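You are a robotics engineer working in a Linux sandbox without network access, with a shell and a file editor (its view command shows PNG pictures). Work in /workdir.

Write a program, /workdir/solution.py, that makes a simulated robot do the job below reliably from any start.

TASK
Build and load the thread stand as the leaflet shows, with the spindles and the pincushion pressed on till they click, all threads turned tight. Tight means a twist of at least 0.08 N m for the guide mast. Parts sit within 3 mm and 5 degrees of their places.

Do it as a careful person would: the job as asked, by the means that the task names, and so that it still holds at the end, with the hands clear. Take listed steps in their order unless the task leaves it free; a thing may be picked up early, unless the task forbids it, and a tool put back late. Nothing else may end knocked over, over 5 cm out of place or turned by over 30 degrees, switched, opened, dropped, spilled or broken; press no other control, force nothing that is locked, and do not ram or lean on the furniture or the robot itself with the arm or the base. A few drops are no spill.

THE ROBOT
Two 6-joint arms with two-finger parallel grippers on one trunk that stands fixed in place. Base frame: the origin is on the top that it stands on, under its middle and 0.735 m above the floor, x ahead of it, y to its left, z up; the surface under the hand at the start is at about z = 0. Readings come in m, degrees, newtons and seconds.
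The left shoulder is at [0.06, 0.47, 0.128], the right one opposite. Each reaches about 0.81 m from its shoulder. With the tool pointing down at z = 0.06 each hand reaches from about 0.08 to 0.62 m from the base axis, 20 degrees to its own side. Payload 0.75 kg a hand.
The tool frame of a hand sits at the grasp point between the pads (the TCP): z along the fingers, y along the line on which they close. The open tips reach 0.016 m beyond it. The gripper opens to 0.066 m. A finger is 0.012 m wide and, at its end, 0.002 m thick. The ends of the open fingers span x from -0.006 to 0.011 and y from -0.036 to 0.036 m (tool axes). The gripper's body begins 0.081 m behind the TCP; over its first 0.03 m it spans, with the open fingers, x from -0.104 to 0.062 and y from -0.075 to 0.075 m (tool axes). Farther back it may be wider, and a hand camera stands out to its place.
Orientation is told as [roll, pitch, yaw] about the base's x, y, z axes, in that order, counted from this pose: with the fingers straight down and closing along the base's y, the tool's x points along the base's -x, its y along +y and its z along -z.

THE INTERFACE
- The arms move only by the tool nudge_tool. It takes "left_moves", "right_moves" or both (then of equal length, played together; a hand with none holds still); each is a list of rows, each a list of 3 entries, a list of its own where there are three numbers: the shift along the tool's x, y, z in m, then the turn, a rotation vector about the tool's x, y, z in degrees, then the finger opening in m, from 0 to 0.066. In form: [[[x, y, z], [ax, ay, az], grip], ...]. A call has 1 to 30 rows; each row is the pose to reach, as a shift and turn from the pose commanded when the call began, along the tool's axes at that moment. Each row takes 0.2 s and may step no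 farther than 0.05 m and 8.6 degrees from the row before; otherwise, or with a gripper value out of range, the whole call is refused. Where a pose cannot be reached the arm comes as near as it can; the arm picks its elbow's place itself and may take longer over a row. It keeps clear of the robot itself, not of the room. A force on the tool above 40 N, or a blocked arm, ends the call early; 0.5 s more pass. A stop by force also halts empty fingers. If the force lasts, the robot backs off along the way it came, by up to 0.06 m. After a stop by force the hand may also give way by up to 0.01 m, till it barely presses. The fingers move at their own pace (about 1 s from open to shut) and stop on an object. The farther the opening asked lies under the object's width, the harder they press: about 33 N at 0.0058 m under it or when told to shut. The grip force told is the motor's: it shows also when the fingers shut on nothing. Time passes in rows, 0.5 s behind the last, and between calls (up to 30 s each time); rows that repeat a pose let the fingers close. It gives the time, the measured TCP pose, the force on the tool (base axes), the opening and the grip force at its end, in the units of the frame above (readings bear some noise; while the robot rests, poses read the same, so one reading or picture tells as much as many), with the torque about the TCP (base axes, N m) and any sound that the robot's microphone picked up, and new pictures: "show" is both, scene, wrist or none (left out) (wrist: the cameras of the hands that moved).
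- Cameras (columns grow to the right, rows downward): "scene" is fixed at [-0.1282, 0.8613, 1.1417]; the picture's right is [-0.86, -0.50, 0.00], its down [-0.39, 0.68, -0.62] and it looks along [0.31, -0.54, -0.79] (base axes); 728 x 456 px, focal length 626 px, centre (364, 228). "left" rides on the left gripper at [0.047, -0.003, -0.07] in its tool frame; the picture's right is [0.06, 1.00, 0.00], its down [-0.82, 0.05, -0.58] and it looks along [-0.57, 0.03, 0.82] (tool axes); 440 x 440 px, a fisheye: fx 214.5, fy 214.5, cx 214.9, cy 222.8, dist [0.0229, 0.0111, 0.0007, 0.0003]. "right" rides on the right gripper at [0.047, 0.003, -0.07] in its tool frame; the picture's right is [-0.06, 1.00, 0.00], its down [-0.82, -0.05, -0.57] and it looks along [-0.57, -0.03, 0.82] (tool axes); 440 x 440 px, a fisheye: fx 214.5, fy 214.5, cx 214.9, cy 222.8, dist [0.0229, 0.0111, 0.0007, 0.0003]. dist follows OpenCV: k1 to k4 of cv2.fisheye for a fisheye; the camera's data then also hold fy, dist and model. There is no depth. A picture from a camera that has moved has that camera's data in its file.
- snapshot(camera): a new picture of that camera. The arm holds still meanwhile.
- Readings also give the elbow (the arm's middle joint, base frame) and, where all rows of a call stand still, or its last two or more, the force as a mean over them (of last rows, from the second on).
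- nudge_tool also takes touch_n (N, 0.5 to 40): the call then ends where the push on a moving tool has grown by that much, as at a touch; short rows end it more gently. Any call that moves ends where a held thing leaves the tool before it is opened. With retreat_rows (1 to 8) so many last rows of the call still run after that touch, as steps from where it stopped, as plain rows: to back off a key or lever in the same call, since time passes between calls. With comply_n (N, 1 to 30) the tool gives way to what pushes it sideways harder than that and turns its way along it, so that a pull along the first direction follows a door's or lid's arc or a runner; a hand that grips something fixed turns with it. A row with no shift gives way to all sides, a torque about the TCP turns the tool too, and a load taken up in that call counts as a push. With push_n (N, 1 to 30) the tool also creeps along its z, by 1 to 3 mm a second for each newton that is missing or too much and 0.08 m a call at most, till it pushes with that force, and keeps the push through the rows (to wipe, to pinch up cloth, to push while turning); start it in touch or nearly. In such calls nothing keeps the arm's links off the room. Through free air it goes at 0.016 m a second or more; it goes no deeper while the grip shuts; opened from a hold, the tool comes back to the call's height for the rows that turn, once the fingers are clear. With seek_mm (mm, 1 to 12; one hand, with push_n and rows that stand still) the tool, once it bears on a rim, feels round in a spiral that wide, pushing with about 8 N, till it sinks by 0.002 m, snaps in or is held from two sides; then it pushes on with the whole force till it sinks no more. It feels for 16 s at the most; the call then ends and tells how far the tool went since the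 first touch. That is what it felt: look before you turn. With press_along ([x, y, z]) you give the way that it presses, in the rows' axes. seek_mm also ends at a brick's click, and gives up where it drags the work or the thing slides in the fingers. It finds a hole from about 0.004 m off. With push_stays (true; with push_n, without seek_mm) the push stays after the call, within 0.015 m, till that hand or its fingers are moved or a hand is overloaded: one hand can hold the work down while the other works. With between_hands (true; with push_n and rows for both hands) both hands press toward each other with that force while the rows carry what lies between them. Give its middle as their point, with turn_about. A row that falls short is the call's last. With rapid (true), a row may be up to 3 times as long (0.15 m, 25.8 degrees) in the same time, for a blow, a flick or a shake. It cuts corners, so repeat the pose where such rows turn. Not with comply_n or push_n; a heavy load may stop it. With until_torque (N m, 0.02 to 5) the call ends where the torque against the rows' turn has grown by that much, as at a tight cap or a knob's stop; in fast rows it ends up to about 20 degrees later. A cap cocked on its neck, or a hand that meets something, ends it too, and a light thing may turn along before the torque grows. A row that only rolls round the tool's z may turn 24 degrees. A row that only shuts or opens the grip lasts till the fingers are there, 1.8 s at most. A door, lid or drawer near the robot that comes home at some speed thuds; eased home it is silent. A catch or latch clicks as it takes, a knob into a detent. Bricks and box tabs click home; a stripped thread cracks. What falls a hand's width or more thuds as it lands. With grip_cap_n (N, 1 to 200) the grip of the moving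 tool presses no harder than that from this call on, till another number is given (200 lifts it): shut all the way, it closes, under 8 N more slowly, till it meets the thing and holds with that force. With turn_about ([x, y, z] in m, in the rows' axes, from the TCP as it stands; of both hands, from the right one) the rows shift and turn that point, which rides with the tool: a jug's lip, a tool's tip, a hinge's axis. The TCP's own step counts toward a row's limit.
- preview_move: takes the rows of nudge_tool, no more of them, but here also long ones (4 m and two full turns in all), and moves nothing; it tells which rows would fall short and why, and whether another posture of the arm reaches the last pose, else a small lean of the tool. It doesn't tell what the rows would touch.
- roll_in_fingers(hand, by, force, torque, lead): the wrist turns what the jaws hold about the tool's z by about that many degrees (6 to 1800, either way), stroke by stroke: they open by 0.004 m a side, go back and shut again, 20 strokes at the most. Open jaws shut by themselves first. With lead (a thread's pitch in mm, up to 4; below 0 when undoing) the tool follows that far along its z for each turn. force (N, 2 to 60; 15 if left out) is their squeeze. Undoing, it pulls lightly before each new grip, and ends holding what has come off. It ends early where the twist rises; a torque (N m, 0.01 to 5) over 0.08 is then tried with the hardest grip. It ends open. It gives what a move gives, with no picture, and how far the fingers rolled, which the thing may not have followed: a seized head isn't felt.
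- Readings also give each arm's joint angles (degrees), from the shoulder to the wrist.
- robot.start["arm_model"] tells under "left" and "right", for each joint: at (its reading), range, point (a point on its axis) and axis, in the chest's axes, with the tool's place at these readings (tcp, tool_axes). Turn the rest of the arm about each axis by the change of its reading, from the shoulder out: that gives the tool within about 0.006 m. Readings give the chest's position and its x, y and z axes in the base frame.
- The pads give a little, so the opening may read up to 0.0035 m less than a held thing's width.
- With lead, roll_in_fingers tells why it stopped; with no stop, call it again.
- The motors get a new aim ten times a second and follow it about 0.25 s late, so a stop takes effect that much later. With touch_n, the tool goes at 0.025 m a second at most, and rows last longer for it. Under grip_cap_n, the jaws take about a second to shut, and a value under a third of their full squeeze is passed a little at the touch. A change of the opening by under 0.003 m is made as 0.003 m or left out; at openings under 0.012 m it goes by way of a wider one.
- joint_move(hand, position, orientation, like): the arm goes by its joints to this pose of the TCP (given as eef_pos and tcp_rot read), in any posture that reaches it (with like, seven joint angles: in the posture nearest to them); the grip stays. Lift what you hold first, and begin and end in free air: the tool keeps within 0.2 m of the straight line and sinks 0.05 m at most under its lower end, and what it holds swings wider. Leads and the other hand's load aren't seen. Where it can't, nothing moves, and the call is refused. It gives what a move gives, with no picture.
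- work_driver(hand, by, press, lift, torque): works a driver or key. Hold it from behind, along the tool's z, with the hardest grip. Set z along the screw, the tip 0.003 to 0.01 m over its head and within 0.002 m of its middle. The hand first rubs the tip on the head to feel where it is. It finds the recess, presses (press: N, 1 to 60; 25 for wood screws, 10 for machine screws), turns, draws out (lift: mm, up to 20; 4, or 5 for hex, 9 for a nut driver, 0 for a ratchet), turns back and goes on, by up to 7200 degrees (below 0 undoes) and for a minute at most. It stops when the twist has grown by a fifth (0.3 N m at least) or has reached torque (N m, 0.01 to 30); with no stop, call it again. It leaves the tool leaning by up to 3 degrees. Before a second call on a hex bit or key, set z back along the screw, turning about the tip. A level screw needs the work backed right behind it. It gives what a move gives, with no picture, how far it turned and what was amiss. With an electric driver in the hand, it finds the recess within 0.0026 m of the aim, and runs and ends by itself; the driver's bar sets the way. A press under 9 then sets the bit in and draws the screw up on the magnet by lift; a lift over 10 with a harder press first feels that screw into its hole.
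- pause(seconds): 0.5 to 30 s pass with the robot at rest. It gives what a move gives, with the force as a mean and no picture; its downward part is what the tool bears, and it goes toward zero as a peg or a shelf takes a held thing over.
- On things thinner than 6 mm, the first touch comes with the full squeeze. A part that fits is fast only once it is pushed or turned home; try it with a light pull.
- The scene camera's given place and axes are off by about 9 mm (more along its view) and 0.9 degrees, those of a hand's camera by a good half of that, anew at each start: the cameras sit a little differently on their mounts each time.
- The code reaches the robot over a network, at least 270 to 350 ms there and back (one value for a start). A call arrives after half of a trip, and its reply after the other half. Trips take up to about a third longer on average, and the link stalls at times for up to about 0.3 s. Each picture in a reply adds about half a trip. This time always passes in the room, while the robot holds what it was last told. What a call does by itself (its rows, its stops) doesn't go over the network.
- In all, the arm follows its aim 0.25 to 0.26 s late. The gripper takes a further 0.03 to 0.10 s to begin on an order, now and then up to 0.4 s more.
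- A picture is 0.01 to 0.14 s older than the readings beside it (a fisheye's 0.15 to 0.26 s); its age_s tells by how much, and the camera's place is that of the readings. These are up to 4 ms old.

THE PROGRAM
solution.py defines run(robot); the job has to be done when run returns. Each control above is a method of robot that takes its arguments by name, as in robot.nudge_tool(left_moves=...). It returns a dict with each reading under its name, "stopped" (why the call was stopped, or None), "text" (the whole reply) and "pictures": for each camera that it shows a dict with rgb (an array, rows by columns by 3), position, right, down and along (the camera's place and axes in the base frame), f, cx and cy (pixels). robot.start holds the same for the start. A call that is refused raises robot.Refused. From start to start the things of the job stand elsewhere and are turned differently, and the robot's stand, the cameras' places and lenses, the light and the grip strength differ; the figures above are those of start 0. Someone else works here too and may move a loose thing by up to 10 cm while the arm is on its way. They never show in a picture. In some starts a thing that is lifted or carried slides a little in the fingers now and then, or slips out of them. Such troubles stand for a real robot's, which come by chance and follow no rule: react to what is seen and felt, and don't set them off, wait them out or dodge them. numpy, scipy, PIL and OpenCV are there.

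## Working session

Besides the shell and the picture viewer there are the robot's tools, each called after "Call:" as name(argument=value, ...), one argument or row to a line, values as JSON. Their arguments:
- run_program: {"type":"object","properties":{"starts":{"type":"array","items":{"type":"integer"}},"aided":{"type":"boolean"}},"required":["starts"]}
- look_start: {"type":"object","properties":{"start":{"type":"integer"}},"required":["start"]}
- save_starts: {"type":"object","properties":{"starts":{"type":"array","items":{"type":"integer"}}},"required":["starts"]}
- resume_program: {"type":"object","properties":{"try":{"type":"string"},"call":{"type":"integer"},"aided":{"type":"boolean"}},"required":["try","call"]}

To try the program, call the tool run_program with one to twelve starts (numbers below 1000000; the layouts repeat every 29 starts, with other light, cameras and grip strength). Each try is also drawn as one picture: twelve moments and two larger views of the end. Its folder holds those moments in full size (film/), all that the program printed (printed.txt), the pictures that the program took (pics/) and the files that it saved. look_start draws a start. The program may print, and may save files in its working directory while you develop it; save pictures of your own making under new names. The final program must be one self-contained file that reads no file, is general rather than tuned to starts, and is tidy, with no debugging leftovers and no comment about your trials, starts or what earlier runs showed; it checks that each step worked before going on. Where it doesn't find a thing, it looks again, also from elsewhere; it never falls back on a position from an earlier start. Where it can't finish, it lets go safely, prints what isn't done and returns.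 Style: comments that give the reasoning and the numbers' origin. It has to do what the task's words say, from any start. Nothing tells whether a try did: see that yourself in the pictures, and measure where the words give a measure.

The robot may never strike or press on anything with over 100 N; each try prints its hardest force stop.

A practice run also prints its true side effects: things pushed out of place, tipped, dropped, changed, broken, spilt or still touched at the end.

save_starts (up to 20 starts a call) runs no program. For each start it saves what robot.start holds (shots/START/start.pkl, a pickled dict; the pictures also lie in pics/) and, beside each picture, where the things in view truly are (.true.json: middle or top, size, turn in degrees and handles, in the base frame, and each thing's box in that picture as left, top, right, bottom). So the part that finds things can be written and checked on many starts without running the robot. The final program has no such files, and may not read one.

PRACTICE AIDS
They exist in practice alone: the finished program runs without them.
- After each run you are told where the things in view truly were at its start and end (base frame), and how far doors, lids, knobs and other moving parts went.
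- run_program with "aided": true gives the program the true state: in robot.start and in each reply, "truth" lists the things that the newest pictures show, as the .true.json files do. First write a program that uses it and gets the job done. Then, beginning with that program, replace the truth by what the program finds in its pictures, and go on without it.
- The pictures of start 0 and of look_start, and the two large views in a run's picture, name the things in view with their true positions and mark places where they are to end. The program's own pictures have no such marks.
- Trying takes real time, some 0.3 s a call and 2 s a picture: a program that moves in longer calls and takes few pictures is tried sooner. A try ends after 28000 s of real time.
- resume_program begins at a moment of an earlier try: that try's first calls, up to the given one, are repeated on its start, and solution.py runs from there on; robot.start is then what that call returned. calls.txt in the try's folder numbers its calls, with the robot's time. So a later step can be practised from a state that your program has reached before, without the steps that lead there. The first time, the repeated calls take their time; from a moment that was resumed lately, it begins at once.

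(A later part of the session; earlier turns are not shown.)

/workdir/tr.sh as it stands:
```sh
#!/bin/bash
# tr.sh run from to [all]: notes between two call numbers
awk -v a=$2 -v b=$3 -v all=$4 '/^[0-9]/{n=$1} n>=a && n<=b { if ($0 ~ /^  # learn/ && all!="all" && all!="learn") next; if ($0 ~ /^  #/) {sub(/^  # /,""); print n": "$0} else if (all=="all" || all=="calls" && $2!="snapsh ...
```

```bash
cd /workdir; cat solution.py; cat sol_main.py; cat dev.py; ./tr.sh 029_start4 409 800 | grep -E 'grid|foot|in hand' | cut -c1-220 | head -60
```

```text
import sys
sys.path.insert(0,'/workdir')
import dev
from dev import *
def run(robot):
    b,_=load(robot,'026_start4/cp_trouble1_409.pkl'); dev.DEBUG=hook(b.robot); arm=b.arms['left']; load_=arm.load; step=STEPS[1]; plate=b.scene.plate
    tool=arm.tool; b.lift(arm,.03)
    for xy in ((.16,.16),(.2,.1),(.15,.3)):
        b.travel(arm,within_reach('left',pose((*xy,.19),tool[:3,:3]))); b.sight_load(arm,b.see(arm)); b.note('foot',load_.in_hand[:3,3]/MM)
    tool=b.carry(arm,b.goal(step)); foot=load_.in_hand[:3,3]
    aims=sorted((np.array([i+j%2/2,j*.866])*.0008 for i in range(-4,5) for j in range(-4,5)),key=norm)[:37]
    def aimed(aim,h): return turned_like(MAST,b.goal(step).where@flat_pose(*aim,0,h),inverse(load_.in_hand),tool)
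    for aim in aims:
        b.move(arm,aimed(aim,step.entry+.014),.005); n0=b.robot.n
        b.move(arm,arm.poised(aimed(aim,step.entry),foot,.005),.004); v=b.sight_plate(arm)
        keep=load_.in_hand,load_.doubt; b.sight_load(arm,v,True); f=load_.in_hand[:3,3]; load_.in_hand,load_.doubt=keep
        ok,err=b.creep_down(arm,aimed(aim,step.entry),foot,.0035); w=inverse(b.goal(step).where)@arm.tool@load_.in_hand
        b.note('grid',aim/MM,'passed',(aim+plate.pose[:2,:2].T@err[:2])/MM,'end',w[:2,3]/MM,'sunk %.1f'%((step.entry-w[2,3])/MM),ok,b.robot.n-n0,'F %.1f'%arm.force[2],'foot',(f-foot)/MM)
        b.lift(arm,.02)
import sys
sys.path.insert(0,'/workdir')
import dev
def run(robot):
    dev.main(robot)
"""development helpers: load the parts, draw fits"""
import glob,sys,pickle,time,os
os.environ['OMP_NUM_THREADS']='1'; os.environ['OPENBLAS_NUM_THREADS']='1'
for _f in sorted(glob.glob('/workdir/src/p*.py')): exec(compile(open(_f).read(),_f,'exec'),globals())
np.set_printoptions(precision=2,suppress=True,linewidth=200)
def overlay(view,items,k=2,crop=None,mask=False,gamma=.75):
    """items: (pose in world, outline)"""
    im=cv2.resize(view.rgb,None,fx=k,fy=k,interpolation=cv2.INTER_CUBIC); im=np.uint8(255*(im/255)**gamma)
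    if mask: m=cv2.resize(view.free,None,fx=k,fy=k,interpolation=cv2.INTER_NEAREST)==0; im[m,2]=np.minimum(im[m,2],215)+40
    for M,outline in items:
        C=inverse(view.camera)@M; E=outline(inverse(C)[:3,3]); uv=view.project(apply(C,E[:,:3])); ok=view.shows(uv)
        if not ok.any(): continue
        st,_=edge_profiles(view,C,outline,2); d,h=nearest_edges(st,2)
        for q,g in zip(uv[ok],(h>EDGE_FLOOR)&(abs(d)<1)):
            cv2.circle(im,tuple(np.int32((q+.5)*k*16-8)),14,(0,255,0) if g else (255,0,0),-1,cv2.LINE_AA,4)
    if crop is not None: x,y,w=[int(c*k) for c in crop]; im=cv2.getRectSubPix(im,(2*w,2*w),(x,y))
    return im
def sheet(ims,cols,out='/workdir/v/m.png'):
    h=max(i.shape[0] for i in ims); w=max(i.shape[1] for i in ims)
    ims=[cv2.copyMakeBorder(np.ascontiguousarray(i),0,h-i.shape[0],0,w-i.shape[1],0) for i in ims]
    while len(ims)%cols: ims.append(np.zeros_like(ims[0]))
    cv2.imwrite(out,np.vstack([np.hstack(ims[i:i+cols]) for i in range(0,len(ims),cols)])[:,:,::-1])

# ---------------- harness
import copy,json
class Spy:
    """wraps the robot: counts and logs calls (without pixels), keeps the truth"""
    def __init__(s,robot,n=0,verbose=True):
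        s.r=robot; s.start=robot.start; s.n=n; s.Refused=robot.Refused; s.truth={}; s.verbose=verbose
        s.f=open('log.pkl','wb'); s.t=open('trace.txt','w'); s.rec('start',{},robot.start)
    def rec(s,name,k,r):
        q=dict(r); q.pop('arm_model',None)
        q['pictures']={c:dict(p,rgb=cv2.imencode('.png',p['rgb'])[1]) for c,p in (r.get('pictures') or {}).items()}
        pickle.dump((s.n,name,k,q),s.f); s.f.flush()
        txt=' '.join(l for l in r.get('text','').split('\n') if not l.startswith(('left_','right_','chest','t:','left joints allow','right joints allow','stops so far','hardest press')))
        kk={a:(len(b) if a.endswith('moves') else b) for a,b in k.items()}
        h='left' if 'left_moves' in k or k.get('hand')=='left' else 'right'
        rd='' if 't' not in r else 't%.1f %s %s F%s T%s w%.1f f%.0f'%(r['t'],np.array(r[h+'_eef_pos'])*1e3,r[h+'_tcp_rot'],r[h+'_ft_force'],r[h+'_wrist_torque'],r[h+'_width']*1e3,r[h+'_finger_force'])
        print(s.n,name,kk,rd,'STOP:'+r['stopped'] if r.get('stopped') else '',txt if name!='snapshot' else '',file=s.t,flush=True)
    def note(s,*a): print('  #',*a,file=s.t,flush=True)
    def __getattr__(s,name):
        f=getattr(s.r,name)
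        def g(**k):
            r=f(**k); s.n+=1; s.rec(name,k,r); return r
        return g
def read_log(folder):
    f=open(folder+'/log.pkl','rb'); L=[]
    while True:
        try: n,name,k,r=pickle.load(f)
        except EOFError: return L
        for p in r['pictures'].values(): p['rgb']=cv2.imdecode(p['rgb'],1)
        L.append((n,name,k,r))
def save(rig,name,**extra):
    r=rig.robot; rig.robot=None; rep=rig.reply; rig.reply={k:v for k,v in rep.items() if k not in('pictures','arm_model')}
    pickle.dump((r.n,rig,extra),open(f'cp_{name}.pkl','wb')); rig.robot=r; rig.reply=rep; r.note('checkpoint',name,r.n)
def load(robot,path):
    n,rig,extra=pickle.load(open('/workdir/runs/'+path,'rb')); rig.robot=Spy(robot,n); rig.reply.update(robot.start); return rig,extra
def start_no(): return int(os.getcwd().split('start')[-1])
def truth0(s):
    allt={}
    for c in ['scene','left','right']:
        for t in json.load(open(f'/workdir/shots/{s%29}/pics/000_{c}.true.json'))['things']: allt[(t['name'],tuple(t['centre']))]=t
    return [t for k,t in sorted(allt.items())]
def side_view(v,origin,xdir,ydir,xr,yr,k=6,grid=10,gamma=.7):
    """rectify onto a plane: ranges in mm, k px/mm, y up"""
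    xs=np.arange(xr[0],xr[1],1/k); ys=np.arange(yr[1],yr[0],-1/k); X,Y=np.meshgrid(xs,ys)
    uv=v.pixels(np.array(origin)+MM*(X[...,None]*np.array(xdir)+Y[...,None]*np.array(ydir))).astype(np.float32)
    im=cv2.remap(v.rgb,uv[...,0],uv[...,1],cv2.INTER_CUBIC); im=np.uint8(255*(im/255)**gamma); o=im.copy()
    for x in range(int(np.ceil(xr[0]/grid))*grid,xr[1],grid): c=int((x-xr[0])*k); cv2.line(o,(c,0),(c,9999),(0,255,255),1); cv2.putText(im,str(x),(c+2,12),0,.35,(255,255,0))
    for y in range(int(np.ceil(yr[0]/grid))*grid,yr[1],grid): c=int((yr[1]-y)*k); cv2.line(o,(0,c),(9999,c),(0,255,255),1); cv2.putText(im,str(y),(0,c-2),0,.35,(255,255,0))
    return cv2.addWeighted(im,.8,o,.2,0)
def survey_log(s,run='020'):
    L=read_log(f'/workdir/runs/{run}_start{s}'); cal=Calibration(L[0][3]); V=[]; rep=dict(L[0][3])
    for n,name,k,r in L[1:]:
        rep.update(r)
        if name=='snapshot' and k['camera']!='scene': h=k['camera']; v=View(h,r['pictures'][h],rep[h+'_width'],cal.mount[h]); cal.locate(v); V.append(v)
    return cal,V
SURVEYS=(0,1,2,6,7,11,13,16,22,24,26,28)

# ---------------- running the job in practice
import traceback
def hook(spy):
    def debug(*a):
        if a[0] in('step','trouble'):
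            save(a[1],f'{a[0]}{a[2]}_{spy.n}')
        elif a[0]=='picture':
            _,view,M,kind=a; im=overlay(view,[(M,kind.outline)],k=2)
            cv2.imwrite(f'ov_{spy.n:04d}_{kind.name.replace(" ","_")}.jpg',im[:,:,::-1])
        elif a[0]=='learn': spy.note(*a)
        elif a[0]=='note': spy.note(*a[1:])
    return debug
def main(robot,resume=None,until=None):
    global DEBUG
    t0=time.process_time()
    if resume:
        b,extra=load(robot,resume)
    else: b=Builder(Spy(robot))
    DEBUG=hook(b.robot)
    try:
        if not resume:
            b.search(b.survey()); save(b,f'found_{b.robot.n}')
        if until: del STEPS[until:]; CLICKING[:]=[n for n in CLICKING if n<until] or [0]
        b.build(); print('DONE')
    except Trouble as t: print('GAVE UP',t)
    except Exception: print(traceback.format_exc()[-900:])
    print('calls',b.robot.n,'cpu %.0f'%(time.process_time()-t0),'t',b.reply['t'])
import copyreg
def kind_by_name(n): return next(k for k in [*PARTS,PLATE,EASEL,POST,HAND,FOOT] if k.name==n)
copyreg.pickle(Kind,lambda k:(kind_by_name,(k.name,)))
class End(Exception): pass
class Replay:
    """gives the recorded replies of a try, whatever is asked"""
    Refused=End
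    def __init__(s,folder,n=0,stop=10**9,quiet=True):
        s.L=read_log('/workdir/runs/'+folder); s.start=s.L[0][3]; s.L=[e for e in s.L[1:] if e[0]>n]; s.n=n; s.stop=stop; s.quiet=quiet
    def note(s,*a):
        if not s.quiet: print('  #',*a)
    def __getattr__(s,name):
        def g(**k):
            if not s.L or s.n>=s.stop: raise End()
            s.n,nm,kk,r=s.L.pop(0); assert nm==name,(s.n,nm,name); return r
        return g
def views_from(b,folder,calls):
    """views of recorded snapshots, located with b's calibration"""
    rep={}; V=[]
    for n,name,k,r in read_log('/workdir/runs/'+folder):
        rep.update(r)
        if name=='snapshot' and n in calls:
            h=k['camera']; v=View(h,r['pictures'][h],rep[h+'_width'],b.calibration.mount[h]); v.white=b.white[h]; b.calibration.locate(v); v.n=n; V.append(v)
    return V
def cp(path):
    return pickle.load(open(glob.glob('/workdir/runs/'+path)[-1],'rb'))[1]
412: in hand mast [1.1 -0.2 -0. 0.2 1. -0. ] 0.66 0.73
412: foot [2.44 0.14 91.19]
414: in hand mast [0. -0.1 -0. 0.1 0.1 -0. ] 0.78 0.78
414: foot [2.62 -0.03 91.17]
416: in hand mast [-0. -0. -0. -0. 0. 0.] 0.78 0.78
416: foot [2.59 -0.03 91.16]
420: in hand mast [0. -0. -0.2 0. -0.1 -0. ] 0.76 0.76
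431: grid [0. 0.] passed [0.6 -0.19] end [0.18 -0.42] sunk -0.5 False 13 F 3.8 foot [-0.09 -0.01 -0.19]
435: in hand mast [0.1 0. -0.2 0. 0.1 -0. ] 0.72 0.72
445: grid [-0.4 -0.69] passed [1.04 -1.21] end [-0.51 -1.39] sunk -0.4 False 12 F 4.4 foot [0.25 -0.02 -0.18]
449: in hand mast [0. 0. -0.2 0. -0.1 -0. ] 0.75 0.75
463: grid [-0.4 0.69] passed [-0.99 0.08] end [-0.07 1.53] sunk 4.3 True 16 F 2.2 foot [-0.17 0.01 -0.19]
467: in hand mast [-0.2 0.1 -0.4 0.2 -1.9 -0. ] 0.55 0.68
486: grid [0.4 -0.69] passed [0.08 -0.82] end [0.11 -1.32] sunk 3.3 False 21 F 2.0 foot [-2.85 -0.17 -0.44]
490: in hand mast [-0.3 0.1 -0.2 -0. -2.4 0. ] 0.67 0.73
499: grid [0.4 0.69] passed [0.1 0.75] end [0.42 1.34] sunk -0.7 False 11 F 4.4 foot [-3.61 0.21 -0.28]
503: in hand mast [-0.2 0. -0.3 -0. -2.4 0. ] 0.71 0.73
516: grid [-0.8 0. ] passed [-0.61 0.37] end [-0.75 -0.18] sunk 3.1 False 15 F 1.3 foot [-3.55 0.05 -0.37]
520: in hand mast [0. -0. 0.2 -0. -0.6 0. ] 0.69 0.69
527: grid [0.8 0. ] passed [0.92 -0.03] end [1.16 0.34] sunk -0.7 False 9 F 5.3 foot [-0.79 0.03 0.15]
531: in hand mast [-0.3 0. -0.1 -0.1 -1.8 0. ] 0.70 0.73
542: grid [0. -1.39] passed [0.39 -0.69] end [0.56 -0.85] sunk -0.8 False 13 F 7.7 foot [-2.84 0.25 -0.18]
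546: in hand mast [0.1 0. 0.1 -0. 0.2 0. ] 0.75 0.75
558: grid [0. 1.39] passed [-0.04 1.62] end [0.06 1.31] sunk 4.0 True 14 F 5.3 foot [0.43 0.02 0.11]
562: in hand mast [-0.2 0.2 0.2 0.4 -2.8 -0. ] 0.33 0.76
581: grid [-1.2 -0.69] passed [-0.62 0.22] end [-0.35 0.58] sunk -1.3 False 21 F 6.2 foot [-4.1 -0.33 0.07]
585: in hand mast [-0.2 0.1 0.1 0.1 -2.5 -0. ] 0.65 0.73
594: grid [-1.2 0.69] passed [-0.86 0.91] end [-0.86 0.91] sunk -0.9 False 11 F 4.3 foot [-3.67 0.01 0.04]
598: in hand mast [-0.1 0.1 0.1 0. -2.5 -0. ] 0.63 0.73
607: grid [1.2 -0.69] passed [1.41 -0.77] end [1.68 -0.49] sunk -1.3 False 11 F 6.7 foot [-3.59 0.13 -0.04]
611: in hand mast [-0.1 0. -0.1 -0. -1.9 0. ] 0.68 0.70
629: grid [1.2 0.69] passed [1.08 0.86] end [0.1 0.27] sunk 3.6 True 20 F 2.7 foot [-2.72 0.05 -0.12]
633: in hand mast [-0. 0.1 0.2 0.2 -2.7 -0. ] 0.37 0.73
645: grid [-0.8 -1.39] passed [-1.02 -1.4 ] end [-0.01 -1.37] sunk 3.4 False 14 F 4.7 foot [-3.77 -0.15 0.05]
649: in hand mast [-0.3 0.2 0.4 0.2 -2.3 -0. ] 0.37 0.72
657: grid [-0.8 1.39] passed [-0.19 1.89] end [-0.35 1.74] sunk -1.4 False 10 F 6.3 foot [-3.59 -0.16 0.34]
661: in hand mast [0.1 0.1 0. 0.1 -2.3 -0. ] 0.67 0.71
670: grid [0.8 -1.39] passed [0.61 0.05] end [0.71 0.17] sunk -1.6 False 11 F 5.8 foot [-3.07 -0.04 -0.05]
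674: in hand mast [-0.2 0.1 0.2 0. -2.1 -0. ] 0.65 0.68
698: grid [0.8 1.39] passed [1.02 0.79] end [-0.47 0.88] sunk 3.3 False 26 F 3.3 foot [-3.2 0.01 0.15]
702: in hand mast [-0. 0.1 0.6 0.2 -2.8 -0. ] 0.39 0.75
711: grid [-1.6 0. ] passed [-2.2 0.19] end [-1.59 0.29] sunk -1.8 False 11 F 4.2 foot [-4.05 -0.18 0.48]
715: in hand mast [0.1 0.1 0.5 -0. -2.7 0. ] 0.32 0.75
720: grid [1.6 0. ] passed [2.03 0.49] end [2.38 0.8 ] sunk -1.8 False 7 F 5.4 foot [-3.7 0.13 0.43]
724: in hand mast [-0.2 0.1 0.6 0. -2.4 -0. ] 0.44 0.73
739: grid [-0.4 -2.08] passed [-0.62 -1.19] end [-0.53 -1.63] sunk 3.0 False 17 F 1.3 foot [-3.57 0.03 0.55]
743: in hand mast [0. 0. 0.8 0.3 -4.2 -0. ] 0.29 0.66
760: grid [-0.4 2.08] passed [1.18 0.6 ] end [1.3 1.44] sunk -0.1 False 19 F -5.0 foot [-5.88 -0.46 0.52]
```

```bash
cd /workdir; cp sol_main.py solution.py; cat src/p4_motion.py src/p5_parts.py
```

```text
# ----------------------------------------------------------------------------
# Moving the arms. All poses here are true poses; the calibration turns them
# into joint readings, and a model of the soft servos turns those into commands.
# ----------------------------------------------------------------------------
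OPEN = 0.066
PAD = np.array([0.003, 0.0, 0.011])  # where the pads hold: in their middle, 5 mm from their ends
TIPS = np.array([0.003, 0.0, 0.016])
# Friction leaves a soft joint up to PLAY short of its aim in the way that it last moved.
PLAY = DEG * np.array([0.09, 0.68, 0.22, 0.04, 0.06, 0.02])
# The servos' stiffness in N m per radian, from how far the joints give when the tool pushes.
STIFFNESS = np.array([43, 265, 227, 10, 37, 10])
MAX_ROWS = 30
# A row may step 0.05 m and 8.6 degrees; taking up the play needs the rest.
ROW_SHIFT, ROW_TURN = 0.028, 4.8 * DEG


class Arm:
    def __init__(self, rig, hand):
        self.rig, self.hand = rig, hand
        self.slack = np.zeros(6)  # how much of the play each command has taken up
        self.aim = self.sent = None  # the joints last aimed at, and the pose sent for them
        self.jitter = np.eye(4)  # by how much the latest picture put the tool off the calibration's model
        self.grip = OPEN
        self.load = None

    @property
    def joints(self):
        return joints_for(self.hand, tool_reading(self.rig.reply, self.hand))

    @property
    def tool(self):
        return self.rig.calibration.tool(self.hand, self.joints) @ self.jitter

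    def joints_at(self, tool):
        return self.rig.calibration.joints(self.hand, tool @ inverse(self.jitter))

    @property
    def width(self):
        return self.rig.reply[self.hand + "_width"]

    @property
    def force(self):
        return np.array(self.rig.reply[self.hand + "_ft_force"])

    def command(self, joints, slack):
        """The pose to ask for, for the joints to come to rest so. The arm's weight pulls the
        shoulder down by about 2.2 degrees for each m of reach, and the elbow by 0.4."""
        reach = norm((apply(forward(self.hand, joints), -0.1 * UP) - SHOULDER[self.hand])[:2])
        return forward(self.hand, joints - DEG * np.array([0, 2.2 * reach, 0.4, 0, 0, 0]) + slack)

    def anchor(self):
        """Take it that nothing pushes on the arm: what is left of the last aim is then an
        error of the model, and the next rows make up for it."""
        self.aim = self.joints
        self.sent = self.command(self.aim, self.slack)

    def _row(self, origin):
        self.sent = self.command(self.aim, self.slack)
        twist = to_twist(inverse(origin) @ self.sent)
        return [list(twist[:3]), list(twist[3:] / DEG), self.grip]

    def rows(self, path):
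        """A row for each pose, with the friction's play taken up."""
        self.anchor()
        origin, rows = self.sent, []
        for tool in path:
            aim = self.joints_at(tool)
            change, self.aim = wrap(aim - self.aim), aim
            # The play is taken up faster than the joint moves, but not at once.
            self.slack = np.clip(self.slack + 6 * change, -PLAY, PLAY)
            rows.append(self._row(origin))
        return rows

    def bear(self, force, point=PAD):
        """Aim the joints so that a point of the tool pushes straight down with this force. A plain
        move down would also push it outward, as the soft joints give way unevenly."""
        if self.sent is None:
            self.anchor()
        joints, origin, rows = self.joints, self.sent, []
        heights = [apply(forward(self.hand, joints + 1e-4 * e), point)[2] for e in [*np.eye(6), np.zeros(6)]]
        give = -force * (heights[:6] - heights[6]) / 1e-4 / STIFFNESS
        first, last = np.r_[self.aim, self.slack], np.r_[joints + give, np.clip(give, -PLAY, PLAY)]
        for both in np.linspace(first, last, 3 + int(abs(last - first).max() / DEG))[1:]:
            self.aim, self.slack = both[:6], both[6:]
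            rows.append(self._row(origin))
        return self.nudge(rows[:MAX_ROWS])

    def nudge(self, rows, **options):
        reply = self.rig.call("nudge_tool", **{self.hand + "_moves": rows}, **options)
        if reply["stopped"]:
            self.sent = None
        return reply

    def follow(self, path, **options):
        return self.rig.follow({self.hand: path}, **options)

    def line(self, goal, step=0.02, **options):
        """Move straight to a pose, step m a row, and ease in over the last rows."""
        path = between(self.tool, goal, min(step, ROW_SHIFT), ROW_TURN)
        before = path[-2] if len(path) > 1 else self.tool
        return self.follow(path[:-1] + between(before, goal, step / 2.5, ROW_TURN / 2.5), **options)

    def fine_turns(self, tool, point, shift, spin=0.0):
        """The turns of the last four joints that shift a point of the tool and spin it about the
        vertical. The first two have too much play for fine moves; the price is a slight tilt."""
        joints = self.joints_at(tool)
        here, *near = (forward(self.hand, joints + 1e-4 * e) for e in [np.zeros(6), *np.eye(6)[2:]])
        effects = [np.r_[apply(there, point) - apply(here, point), yaw_of(there @ inverse(here))] for there in near]
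        return np.r_[0, 0, 1e-4 * np.linalg.solve(np.transpose(effects), np.r_[shift, spin])]

    def poised(self, tool, point, height):
        """The pose from which creeping down by this height ends in the given one."""
        joints = self.joints_at(tool) + self.fine_turns(tool, point, height * UP)
        return self.rig.calibration.tool(self.hand, joints) @ self.jitter

    def creep(self, point, shift, spin=0.0):
        """A step of a millimetre or so. Any longer move ends about a millimetre off, at random."""
        if self.sent is None:
            self.anchor()
        turns = self.fine_turns(self.tool, point, shift, spin)
        self.aim, self.slack = self.aim + turns, np.clip(self.slack + 4 * turns, -PLAY, PLAY) * [0, 0, 1, 1, 1, 1]
        return self.nudge([self._row(self.sent)])["stopped"]

    def miss(self, goal, point=(0, 0, 0)):
        """From where a point of the tool is to where it would be at the goal."""
        return apply(goal, point) - apply(self.tool, point)

    def hold_still(self, rows=1, **options):
        return self.nudge([[[0, 0, 0], [0, 0, 0], self.grip]] * rows, **options)

    def roll(self, angle, sink=0.0, step=23 * DEG, **options):
        """Turn the last joint alone, clockwise as the camera looks, and sink along its axis."""
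        count = int(np.ceil(abs(angle) / step)) or 1
        self.sent = None
        return self.nudge([[[0, 0, sink * part], [0, 0, angle / DEG * part], self.grip]
                           for part in np.arange(1, count + 1) / count], **options)

    def roll_to(self, end):
        """The roll that brings the last joint to this angle from its middle."""
        return end + SIDE[self.hand] * self.joints[5]

    def set_grip(self, opening, **options):
        self.grip = float(np.clip(opening, 0, OPEN))
        return self.hold_still(**options)


class Rig:
    """The robot, its calibration and its latest readings."""

    def __init__(self, robot):
        self.robot, self.reply = robot, dict(robot.start)
        self.calibration = Calibration(robot.start)
        self.arms = {hand: Arm(self, hand) for hand in SIDE}
        self.white = {hand: np.ones(3) for hand in SIDE}  # what grey looks like to each camera

    def call(self, name, **arguments):
        reply = getattr(self.robot, name)(**arguments)
        self.reply.update(reply)
        return reply

    def follow(self, paths, **options):
        """Move one hand or both along poses; gives the reason if the robot stopped on the way."""
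        for first in range(0, min(map(len, paths.values())), MAX_ROWS):
            moves = {hand + "_moves": self.arms[hand].rows(path[first:first + MAX_ROWS])
                     for hand, path in paths.items()}
            stopped = self.call("nudge_tool", **moves, **options)["stopped"]
            if stopped:
                for hand in paths:
                    self.arms[hand].sent = None
                return stopped
        return None

    def look(self, hand):
        picture = self.robot.snapshot(camera=hand)["pictures"][hand]
        view = View(hand, picture, self.arms[hand].width, self.calibration.mount[hand])
        view.white = self.white[hand]
        self.calibration.locate(view)
        return view




# ----------------------------------------------------------------------------
# The parts: their looks, their bulk and where to grip them. Sizes are in mm,
# measured in rectified pictures; a part's origin is the middle of its foot.
# ----------------------------------------------------------------------------
class Solid:
    """An upright cylinder (one half-width) or a box (two) between two heights, in mm."""

    def __init__(self, half, bottom, top, x=0, y=0):
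        self.centre = MM * np.array([x, y, (bottom + top) / 2])
        self.half = MM * np.r_[half, (top - bottom) / 2]

    def distance(self, points):
        local = points - self.centre
        if len(self.half) == 2:
            local = np.stack([np.hypot(local[..., 0], local[..., 1]), local[..., 2]], -1)
        beyond = abs(local) - self.half
        return np.sqrt((np.maximum(beyond, 0) ** 2).sum(-1)) + np.minimum(beyond.max(-1), 0)

    def points(self, spacing):
        """Points on the surface, at most this far apart."""
        ticks = [np.linspace(-h, h, int(np.ceil(2 * h / spacing)) + 1) for h in self.half]
        if len(self.half) == 2:
            count = max(8, int(2 * np.pi * self.half[0] / spacing))
            return np.vstack([ring_edge(self.centre + z * UP, self.half[0], DARKER, count)[:, :3]
                              for z in ticks[1]])
        grid = np.array(list(itertools.product(*ticks)))
        return self.centre + grid[(abs(grid) > self.half - 1e-9).any(1)]


# tone: (red - green) + i (blue - yellow) over the brightness, and how far its hue varies.
# look: the weights of red, green and blue whose sum rises from this colour to grey.
Colour = namedtuple("Colour", "tone spread look")
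BLUE = Colour(-0.12 + 0.88j, 16 * DEG, (0.6, 0.3, -0.9, 0))
BEIGE = Colour(0.07 - 0.22j, 25 * DEG, (-0.9, 0, 0.9, 0))
PINK = Colour(0.9 - 0.03j, 14 * DEG, (-0.45, 0.8, -0.2, 0))
RED = Colour(1.12 - 0.5j, 11 * DEG, (-0.8, 0.2, 0.6, 0))
WOOD = Colour(0.22 - 0.40j, 25 * DEG, (-0.8, 0, 0.8, 0))
THREADS = {"blue": BLUE, "beige": BEIGE, "pink": PINK}  # the leaflet's order, toward the peg


class Kind:
    """grip: the height at which the pads hold it; width: what the opening then reads;
    rests: the tilts in degrees, other than upright, at which it can lie; round: whether
    it is the same from all sides."""

    def __init__(self, name, outline, solids, colours=(), grip=0, width=0, rests=()):
        self.name, self.outline, self.solids, self.colours = name, outline, solids, colours
        self.grip, self.width, self.rests = MM * grip, MM * width, DEG * np.array(rests)
        self.points = np.vstack([solid.points(0.008) for solid in solids])
        self.middle = self.points[:, 2].max() / 2 * UP
        self.radius = np.hypot(*self.points[:, :2].T).max()
        self.round = all(len(solid.half) == 2 for solid in solids)
        # For colours to be looked up, a round part needs points on its end faces too.
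        inner = [self.points * [part, part, 1] for part in ((1, 0.65) if self.round else (1,))]
        self.skin = np.vstack([points[abs(self.distance(points)) < MM] for points in inner])

    def distance(self, points):
        return np.min([solid.distance(points) for solid in self.solids], 0)


def block(half, height, holes=()):
    """The outline of a wooden block with holes (x, radius) along its middle."""
    rings = [ring_edge(MM * np.array([x, 0, height]), MM * radius, DARKER, int(3 * radius)) for x, radius in holes]
    return lambda eye: np.vstack([slab_edges(eye, MM * np.array(half), 0, MM * height,
                                             WOOD.look, WOOD.look, 0.005), *rings])


MAST = Kind("mast",
            Round([(6.9, 0), (6.9, 134.6), (5.5, 136), (3.9, 136), (3.9, 147.8), (2.4, 149.3)], ANY_SHADE,
                  [(5.5, 136, ANY_SHADE), (2.4, 149.3, ANY_SHADE)], spacing=1.3).outline,
            [Solid(7, 0, 136), Solid(3.9, 136, 149)], (), 82, 12.5, [90])
SPINDLE = Kind("spindle",
               Round([(3.8, 0), (3.8, 89), (2.8, 90)], ANY_SHADE, [(2.8, 90, ANY_SHADE)], spacing=0.8).outline,
               [Solid(3.8, 0, 90)], (), 38, 6.6, [90])
HOLDER = Kind("cone holder",
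              Round([(18, 3.7), (18, 4), (11.4, 4), (8.6, 30)], BRIGHTER, [(4.25, 30, DARKER)]).outline,
              [Solid(18, 0, 4), Solid(11.5, 4, 16), Solid(10, 16, 30)], (), 18, 19.5, [107, 180])
CUSHION = Kind("pincushion",
               Round([(15.1, 0), (15.1, 10), (14, 10)]
                     + [(16.5 * np.cos(angle), 16.5 + 12 * np.sin(angle)) for angle in np.linspace(-0.3, 1.4, 7)],
                     RED.look, [(4, 0, DARKER), (15.1, 0, WOOD.look)]).outline,
               [Solid(15.1, 0, 11), Solid(16.5, 11, 23), Solid(11, 23, 28)], (WOOD, RED), 17, 32, [83, 180])
CONES = [Kind(name + " cone",
              Round([(21.3, 6), (17.5, 65.5)], colour.look,
                    [(6.4, 73, DARKER), (10.2, 73, BRIGHTER), (24.9, 4, BRIGHTER)]).outline,
              [Solid(25, 0, 5), Solid(21.3, 5, 35), Solid(19.5, 35, 66), Solid(10, 66, 73)],
              (colour,), 48, 38, [97]) for name, colour in THREADS.items()]
BOBBINS = [Kind(name + " bobbin", Round([(12.6, 0), (12.6, 11)], colour.look, [(2.9, 11, DARKER)]).outline,
                [Solid(12.6, 0, 11)], (colour,), 8, 24.1, [90]) for name, colour in THREADS.items()]
BAR = Kind("guide bar", block((122, 10), 9, [(-110, 4.6), (-68, 2.3), (0, 2.3), (68, 2.3), (110, 4.6)]), [Solid((122, 10), 0, 9)], (WOOD,), 6.5, 19)
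RACK = Kind("rack", block((114, 30), 24), [Solid((114, 30), 0, 24)], (WOOD,))
RACK_SLOTS = [(MAST, -0.09), (SPINDLE, -0.045), (SPINDLE, 0.0), (SPINDLE, 0.045), (MAST, 0.09)]
RACK_FLOOR = 0.004  # the height at which the masts and spindles stand in the rack
PLATE = Kind("base", plate_outline,
             [Solid(PLATE_HALF / MM, 0, 14), Solid(4, 14, 23, *PEG[:2] / MM),
              *[Solid(3, 14, 23, *stud[:2] / MM) for stud in STUDS],
              *[Solid(2.5, 14, 30, *pin[:2] / MM) for pin in PINS]])
# The leaflet's easel, from the middle of its foot up its slope, and the robot's own post and feet.
EASEL = Kind("easel", None, [Solid((215, 15), -10, 305, 0, 15)])
POST = Kind("post", None, [Solid(65, 0, 600)])
FOOT = Kind("arm's foot", None, [Solid(112, 0, 50)])
# The hand in the tool's frame, from the task's figures and pictures of one hand by the other:
# the fingers' rail, the motor, the fisheye, the second camera, the wrist and, roughly, the fingers.
HAND = Kind("hand", None, [Solid((22, 76), -108, -72), Solid((32, 30), -200, -108, -3), Solid((20, 11), -93, -70, 42),
                           Solid((35, 23), -135, -82, -70), Solid((45, 45), -230, -135), Solid((25, 45), -72, 16)])


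class Thing:
    def __init__(self, kind, where):
        self.kind, self.pose = kind, where
        self.carrier = self.seat = None  # the plate or the rack, and its pose on that
        self.in_hand = self.doubt = None  # while it is held: its pose in the tool's frame, and the covariance

    @property
    def middle(self):
        return apply(self.pose, self.kind.middle)

    @property
    def points(self):
        return apply(self.pose, self.kind.points)

    @property
    def tilt(self):
        return angle_between(self.pose[:3, 2], UP)

    def distance(self, points):
        return self.kind.distance(apply(inverse(self.pose), points))
```

```bash
cd /workdir; cat src/p8_handling.py
```

```text
# ----------------------------------------------------------------------------
# Looking round, taking parts and putting them down.
# ----------------------------------------------------------------------------
# For the left hand, and mirrored for the right: x, y, z in m, yaw and lean in degrees. The
# first looks lie over all that can stand on the table; the resting hand is out of the other's way.
FIRST_LOOK = (0.27, 0.20, 0.22, 0, 25)
SURVEY = [(0.30, 0.10, 0.22, -40, 0), (0.22, 0.10, 0.21, -70, -10), (0.37, 0.12, 0.21, -15, 10),
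          (0.38, 0.30, 0.22, 10, 5), (0.43, 0.43, 0.22, 20, 10), (0.28, 0.36, 0.23, -50, -15)]
REST = (0.34, 0.36, 0.26, 0, 0)
# Where to look, one after the other, for a part that the first looks don't show.
SEARCH_POINTS = [np.array([x, y, 0.02]) for x in (0.2, 0.39, 0.58) for y in (-0.45, -0.25, -0.05, 0.15, 0.33, 0.5)]
# The coloured parts come first, as they can then be left out when the pale ones are sought.
PARTS = {RACK: 1, BAR: 1, CONES[0]: 1, CONES[2]: 1, CUSHION: 1, CONES[1]: 1, BOBBINS[0]: 1, BOBBINS[2]: 1,
         BOBBINS[1]: 1, HOLDER: 3, MAST: 2, SPINDLE: 3}


def posture(hand, x, y, z, yaw, lean):
    return pose((x, SIDE[hand] * y, z), tool_axes(SIDE[hand] * yaw * DEG, lean * DEG))


def play_in_hand(kind):
    """How far a part may sit otherwise in the hand than meant, as a twist about the pads. They fix
    where it is between them, but it can shift along them and swing about the line on which they close."""
    return np.r_[0.0012, 0.0003, 0.0015, 0.4 * DEG, 0.8 * DEG, (0.01 if kind.round else 0.4) * DEG]


def slid(in_hand, twist):
    return pose(PAD) @ from_twist(twist) @ pose(-PAD) @ in_hand


def track(load, view, camera, bumped):
    """Correct the pose of a part in the hand, and tell whether it is recognised. It is taken to have
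    moved only if that explains clearly more of its edges. From one camera a slide and a swing can look
    alike; but its weight makes it slide down, and a bump makes it swing."""
    outline, back = any_shade(load.kind.outline), inverse(camera)

    def fit_near(start, doubt, handicap):
        factor = np.linalg.cholesky(doubt)
        fit = fit_outlines([(view, outline)], lambda z: [back @ slid(start, factor @ z)], 6)
        return (fit.found[0] / (fit.seen[0] + 3) - handicap, slid(start, factor @ fit.z),
                factor @ np.linalg.inv(fit.weight) @ factor.T)

    play = np.diag(play_in_hand(load.kind)) ** 2
    options = [fit_near(load.in_hand, load.doubt + 0.1**2 * play + np.diag([0, 0, 0, 0, bumped * 0.3 * DEG, 0]) ** 2, 0)]
    if options[0][0] < 0.85:
        down = unit(-view.tool[2, :3] * [1, 0, 1])
        aside, sunk = MM * np.mgrid[-4:4.1, -8:22.1].reshape(2, -1)
        shifts, leads = aside[:, None] * np.cross(EY, down) + sunk[:, None] * down, []
        for angle in DEG * np.r_[-40:-10:3, -10:10, 10:41:3]:
            swung = slid(load.in_hand, np.r_[0, 0, 0, angle * EY])
            poses = np.tile(swung, (len(shifts), 1, 1))
            poses[:, :3, 3] += shifts
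            oddness = (0.02 * np.log1p(abs(angle) / DEG) * (0.7 if bumped else 2) + 15 * abs(aside)
                       + 0.02 * np.log1p(abs(sunk) / MM) * np.where(bumped | (sunk < 0), 2.5, 0.7))
            merits = rough_merits(view, back @ poses, outline(apply(inverse(swung), camera[:3, 3]))) - 0.7 * oddness
            leads.append((merits.max(), poses[merits.argmax()], oddness[merits.argmax()]))
        options += [fit_near(start, load.doubt + 0.4**2 * play + np.diag([0, 0, 0, 0, DEG, 0]) ** 2, 0.04 + oddness)
                    for _, start, oddness in sorted(leads, key=lambda lead: -lead[0])[:3]]
    merit, where, doubt = max(options, key=lambda option: option[0])
    if DEBUG: DEBUG("note", "in hand", load.kind.name, (to_twist(pose(-PAD) @ where @ inverse(load.in_hand) @ pose(PAD)) * [1e3, 1e3, 1e3, 57, 57, 57]).round(1), "%.2f %.2f" % (options[0][0], merit))
    if merit > 0.42:
        load.in_hand, load.doubt = where, doubt
    return merit > 0.42


class Handler(Rig):
    def __init__(self, robot):
        super().__init__(robot)
        self.scene = Scene(self.calibration)
        self.racked = list(RACK_SLOTS)
        self.lost_at = None  # where the part that went missing last was

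    # Moving.

    def other(self, arm):
        return self.arms["left" if arm.hand == "right" else "right"]

    def check(self, arm, stopped=None):
        """Raise if the last move was stopped, or if the load is no longer between the fingers."""
        if arm.load is not None and arm.width < 0.4 * arm.load.kind.width:
            name, arm.load, self.lost_at = arm.load.kind.name, None, arm.tool[:3, 3]
            raise Trouble(f"the {name} slipped out of the {arm.hand} hand")
        if stopped:
            raise Trouble(f"the {arm.hand} hand was stopped: {stopped}")

    def travel(self, arm, goal):
        things, arm.jitter = self.scene.things + [Thing(HAND, self.other(arm).tool)], np.eye(4)
        self.check(arm, arm.follow(route(self.scene, arm, goal, things) + [goal]))

    def move(self, arm, goal, step):
        self.check(arm, arm.line(goal, step))

    def lift(self, arm, rise):
        self.move(arm, shifted(arm.tool, rise * UP), 0.008)

    def creep_down(self, arm, goal, point, depth, spin=False):
        """Creep till a point of the tool is right over where it is at the goal, and then down through
        there to this depth. Tells whether it got so deep, and how far off it passed or met something."""
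        behind, forces, passed = 0.0, [], None
        for count in range(45):
            miss, turned = arm.miss(goal, point), spin * yaw_of(goal @ inverse(arm.tool))
            off = norm(miss[:2]) + 0.11 * abs(turned)
            if miss[2] > depth or behind > 0.0028 or behind > 0.001 and arm.force[2] > np.median(forces) + 2.5:
                break
            if passed is None and (miss[2] > -0.0022 and off < 0.0003 + 0.00001 * count or behind > 0.001):
                passed = count
            sink = 0.0008 if passed is not None else np.clip(-miss[2] - 0.0016, -0.0008, 0.0013)
            free = passed is None or miss[2] < -0.0008
            if free or passed == count:
                error = np.r_[-miss[:2], -turned]
            forces.append(arm.force[2])
            self.check(arm, arm.creep(point, np.r_[free * 0.7 * np.clip(miss[:2], -0.002, 0.002), -sink], free * 0.7 * turned))
            behind = max(0.0, behind + sink - (arm.miss(goal, point)[2] - miss[2])) * (miss[2] > -0.003)
            if DEBUG: DEBUG("learn", "creep", arm.miss(goal, point) / MM, "behind %.1f" % (behind / MM), passed, arm.force)
        return miss[2] > depth, error

    def rest(self, arm):
        goal = posture(arm.hand, *REST)
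        if norm(arm.miss(goal)) > 0.04:
            self.travel(arm, goal)

    def use(self, hand):
        self.rest(self.other(self.arms[hand]))
        return self.arms[hand]

    # Looking.

    def loads(self):
        return [Thing(arm.load.kind, arm.tool @ arm.load.in_hand) for arm in self.arms.values() if arm.load]

    def learn(self, view, names=("mat", "plate")):
        """Let a view improve the calibration; tells whether it shows the plate where it is taken to be."""
        self.calibration.locate(view)
        clear = masked(view, self.loads() + [thing for thing in self.scene.things if thing.kind not in (PLATE, POST, FOOT)])
        found = self.calibration.learn(clear, names)
        if not found.any() and len(names) > 1:
            self.calibration.learn(clear, ["mat"])
        view.jitter = clear.jitter
        self.calibration.locate(view)
        self.scene.update()
        return found[-1]

    def see(self, arm):
        view = self.look(arm.hand)
        view.shows_plate, arm.jitter = self.learn(view), view.jitter
        return view

    def see_point(self, point, earlier=()):
        """A view of a point by the empty hand that is best placed for it, or None."""
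        options = [(*viewpoint(self.scene, hand, point, earlier), hand) for hand, arm in self.arms.items() if not arm.load]
        cost, tool, hand = min(options, key=lambda option: option[0] + 2 * norm(self.arms[option[2]].tool[:3, 3] - point))
        if not np.isfinite(cost):
            return None
        arm = self.use(hand)
        arm.grip = OPEN
        self.travel(arm, tool)
        return self.see(arm)

    def survey(self):
        """Calibrate both arms, and find the mat, the base and the easel."""
        views = []
        self.move(self.arms["right"], posture("right", *REST), 0.04)
        for hand, arm in self.arms.items():
            for yaw in (0, -25, 25):  # the fingers have to stand out against what lies behind them
                self.move(arm, posture(hand, *FIRST_LOOK) @ pose(rotation=about_z(yaw * DEG)), 0.04)
                fingers = []
                for opening in (0.025, 0.045, OPEN):
                    arm.set_grip(opening)
                    fingers.append(self.look(hand))
                if self.calibration.learn_mount(fingers):
                    break
            views.append(fingers[-1])
            for numbers in SURVEY:
                self.move(arm, posture(hand, *numbers), 0.04)
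                views.append(self.look(hand))
            self.move(arm, posture(hand, *REST), 0.04)
        self.orient(views)
        return views

    def orient(self, views):
        guess = best_rectangle(from_above(views, MAT_TOP, darkness)[0], MAT_HALF, 0.05, DEG * np.arange(-99, -80, 3))
        self.calibration.doubt("mat", 0.02, 0.03, guess)
        if sum(self.learn(view, ["mat"]) for view in views) < len(views) / 2:
            raise Trouble("the mat isn't found")
        # The mat is grey, so it tells each camera's colour cast.
        grid = apply(self.scene.mat, np.mgrid[-1:1:20j, -1:1:20j, 0:1].reshape(3, -1).T * np.r_[MAT_HALF, 0])
        for view in views:
            self.calibration.locate(view)
        for hand, white in self.white.items():
            greys = np.vstack([view.colours(view.pixels(grid))[view.shows(view.pixels(grid))] for view in views if view.hand == hand])
            white[:] = np.median(greys / (greys.mean(1, keepdims=True) + 1e-3), 0)
        self.scene.things += [Thing(EASEL, easel_pose(views, self.scene.mat)), self.scene.plate]
        self.find_plate(views)

    def find_plate(self, views):
        self.scene.find_plate(views)
        self.scene.update()
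        if sum(self.learn(view) for view in views) < 2:
            raise Trouble("the base isn't found")
        for view in views:
            self.calibration.locate(view)

    def missing(self, kind):
        return PARTS[kind] - len(self.scene.all(kind)) - sum(bool(arm.load and arm.load.kind is kind) for arm in self.arms.values())

    def take_stock(self, views):
        """Enter the missing parts that the views show; gives places where others may be."""
        hints = []
        for kind in PARTS:
            for merit, where in self.scene.find(kind, views, self.missing(kind)) if self.missing(kind) > 0 else ():
                thing = Thing(kind, where)
                self.note("found", kind.name, thing.middle / MM, "tilt %.0f merit %.2f" % (thing.tilt / DEG, merit))
                if merit < SURE:
                    hints += [thing.middle] * bool(merit > 0.6 * SURE)
                    continue
                self.scene.things.append(thing)
                for post_kind, x in self.racked if kind is RACK else ():
                    self.scene.things.append(Thing(post_kind, None))
                    self.scene.things[-1].carrier, self.scene.things[-1].seat = thing, pose((x, 0, RACK_FLOOR))
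                self.scene.update()
        return hints

    def search(self, views=(), near=None):
        """Look round till all parts are known: first near where one was lost, then at what
        might be one, then all over the table, where the least has been seen first."""
        views, points, tried = list(views), list(SEARCH_POINTS), []
        hints = self.take_stock(views) if views else [near * [1, 1, 0] + 0.02 * UP] * (near is not None)
        while any(self.missing(kind) > 0 for kind in PARTS) and points:
            hints = [hint for hint in hints if sum(norm(hint - other) < 0.03 for other in tried) < 1]
            if near is None:
                points.sort(key=lambda point: -min([norm((view.camera[:3, 3] - point)[:2]) for view in views], default=0) - point[0] - self.search_bias(point))
            else:
                points.sort(key=lambda point: norm(point - near))
            tried.append(hints[0] if hints and len(tried) < 2 * (len(SEARCH_POINTS) - len(points)) + 3 else points.pop(0))
            view = self.see_point(tried[-1], views)
            if view is not None:
                views.append(view)
                hints = self.take_stock(views)

    def search_bias(self, point):
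        """The parts of a kind lie together: the pale ones to the left, the coloured to the right."""
        return 0.5 * any(self.missing(kind) > 0 and (point[1] > 0.1) == (kind in (HOLDER, BAR, RACK)) for kind in PARTS)

    def sight(self, arm, thing):
        """Look at a loose part from where the hand is and correct its pose; raise if it is gone."""
        view, anchor = self.see(arm), thing.carrier or thing
        clear = masked(view, self.loads() + [post for post in self.scene.things if post.carrier is anchor])
        views = [clear] if anchor.kind is RACK else views_of(thing.middle, [clear], self.scene.without(thing))
        merit, where = self.scene.identify(anchor.kind, views, anchor.middle[:2], 0.004, yaw_of(anchor.pose), anchor.pose)
        self.note("sight", anchor.kind.name, (apply(where, anchor.kind.middle) - anchor.middle) / MM, "tilt %.0f merit %.2f" % (angle_between(where[:3, 2], UP) / DEG, merit))
        if DEBUG and views: DEBUG("picture", views[0], where, anchor.kind)
        if merit < SURE:
            self.scene.forget(anchor)
            self.lost_at = anchor.middle
            raise Trouble(f"the {anchor.kind.name} is no longer where it was")
        anchor.pose = where
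        self.scene.update()
        return view

    def sight_load(self, arm, view, bumped=False):
        """Correct the pose of the part in a hand; tells whether the view shows it."""
        load, view = arm.load, masked(view, [])
        near = apply(load.in_hand, load.kind.points)
        view.cover(apply(view.tool, near[near[:, 2] < PAD[2]]), free=1)  # the fingers lie behind that end
        shown = track(load, view, self.calibration.camera_in_tool(arm.hand), bumped)
        if DEBUG: DEBUG("picture", view, view.tool @ load.in_hand, load.kind)
        return shown

    # Taking and putting down.

    def pick(self, move):
        arm, thing, kind = self.use(move.hand), move.thing, move.thing.kind
        tool = pick_station(self.scene, arm.hand, thing, move.hold)[1]
        arm.grip, rise, planned = pick_opening(thing), pick_rise(thing), tool
        self.travel(arm, shifted(tool, rise * UP))
        for height in (0.02, 0.008):
            self.sight(arm, thing)
            tool = turned_like(kind, thing.pose, move.hold, tool)
            if norm(tool[:3, 3] - planned[:3, 3]) > 0.012 or norm(to_twist(inverse(tool) @ planned)[3:]) > 12 * DEG:
                self.move(arm, shifted(planned, rise * UP), 0.012)
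                raise Trouble(f"the {kind.name} lies otherwise than it seemed")
            self.move(arm, shifted(tool, height * UP), 0.45 * height)
        self.feel_down(arm, tool, PAD, 0.002, 5)
        self.note("pick", kind.name, arm.hand, arm.miss(tool, PAD) / MM, "lean %.0f" % (angle_between(tool[:3, 2], -UP) / DEG))
        if norm(arm.miss(tool, PAD)) < 0.005:
            arm.set_grip(0)
        if not -0.0035 < arm.width - kind.width < 0.004:
            width = arm.width
            self.let_go(arm, pick_opening(thing), rise)
            raise Trouble(f"the fingers met {width / MM:.0f} mm instead of the {kind.name}")
        # The pads have drawn the part to their middle and its axis into their plane.
        in_hand = inverse(arm.tool) @ thing.pose
        grip = apply(in_hand, apply(move.hold, PAD) * UP)
        rotation = turn_onto(in_hand[:3, 2], in_hand[:3, 2] * [1, 0, 1]) @ in_hand[:3, :3]
        if not kind.round:
            rotation = turn_onto(rotation[:, 1], np.sign(rotation[1, 1]) * EY) @ rotation
        thing.in_hand = pose(grip * [1, 0, 1], rotation) @ pose(-apply(move.hold, PAD) * UP)
        thing.doubt = np.diag(play_in_hand(kind)) ** 2
        if thing.carrier is not None and thing.carrier.kind is RACK:
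            self.racked.remove((kind, thing.seat[0, 3]))
        thing.carrier, arm.load = None, thing
        self.scene.forget(thing)
        self.lift(arm, rise)
        self.sight_load(arm, self.see(arm))
        return arm

    def let_go(self, arm, opening, rise):
        """Open the fingers where they are and draw the hand up."""
        arm.bear(0)
        arm.set_grip(opening)
        thing, arm.load = arm.load, None
        if thing is not None:
            thing.pose = arm.tool @ thing.in_hand
            self.scene.things.append(thing)
        self.lift(arm, rise)

    def carry(self, arm, goal):
        """Bring the load over its goal; gives the tool's pose at the goal."""
        raised = goal._replace(where=shifted(goal.where, 0.002 * UP))  # a slide in the fingers may have used up the tips' room
        cost, tool = place_station(self.scene, arm.hand, arm.load, inverse(arm.load.in_hand), raised)
        if not np.isfinite(cost):
            raise Trouble(f"the {arm.load.kind.name} is held so that it can't be put in its place")
        self.travel(arm, shifted(tool, goal.rise * UP))
        return tool

    def put_down(self, arm, goal):
        thing = arm.load
        tool = self.carry(arm, goal)
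        for height in (0.02, 0.008):
            self.sight_load(arm, self.see(arm))
            where = self.scene.rested(thing.kind, apply(goal.where, thing.kind.middle)[:2], goal.where[:3, :3])
            tool = turned_like(thing.kind, where, inverse(thing.in_hand), tool)
            self.move(arm, shifted(tool, height * UP), 0.45 * height)
        self.feel_down(arm, shifted(tool, -0.003 * UP), PAD, 0.0015)
        self.note("put down", thing.kind.name, arm.miss(tool) / MM)
        self.let_go(arm, pick_opening(thing), goal.rise)
        thing.pose = self.scene.rested(thing.kind, thing.middle[:2], goal.where[:3, :3])
        self.sight(arm, thing)

    def set_aside(self, thing, hand, keep_out=()):
        """Put a part upright, or nearer to that, where this hand can take it well."""
        # One that is upside down is first let go a little short of lying on its side.
        move = NO_MOVE
        for tilt in [0.0] * (thing.tilt < 135 * DEG) + [rest + 17 * DEG for rest in thing.kind.rests[:1] if thing.tilt > 50 * DEG]:
            for hands in ({hand}, set(SIDE)) if move is NO_MOVE else ():
                if move.cost > 5:
                    spots = free_spots(self.scene, thing, tilt, hands, keep_out)
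                    move = min(move, best_move(self.scene, thing, *spots), key=lambda move: move.cost)
        if move is NO_MOVE:
            raise Trouble(f"no hand can move the {thing.kind.name}")
        self.note("aside", thing.kind.name, move.hand, thing.middle / MM, move.goal.where[:3, 3] / MM, "%.1f" % move.cost)
        self.put_down(self.pick(move), move.goal)

    def note(self, *words):
        self.robot.note(*words)
```

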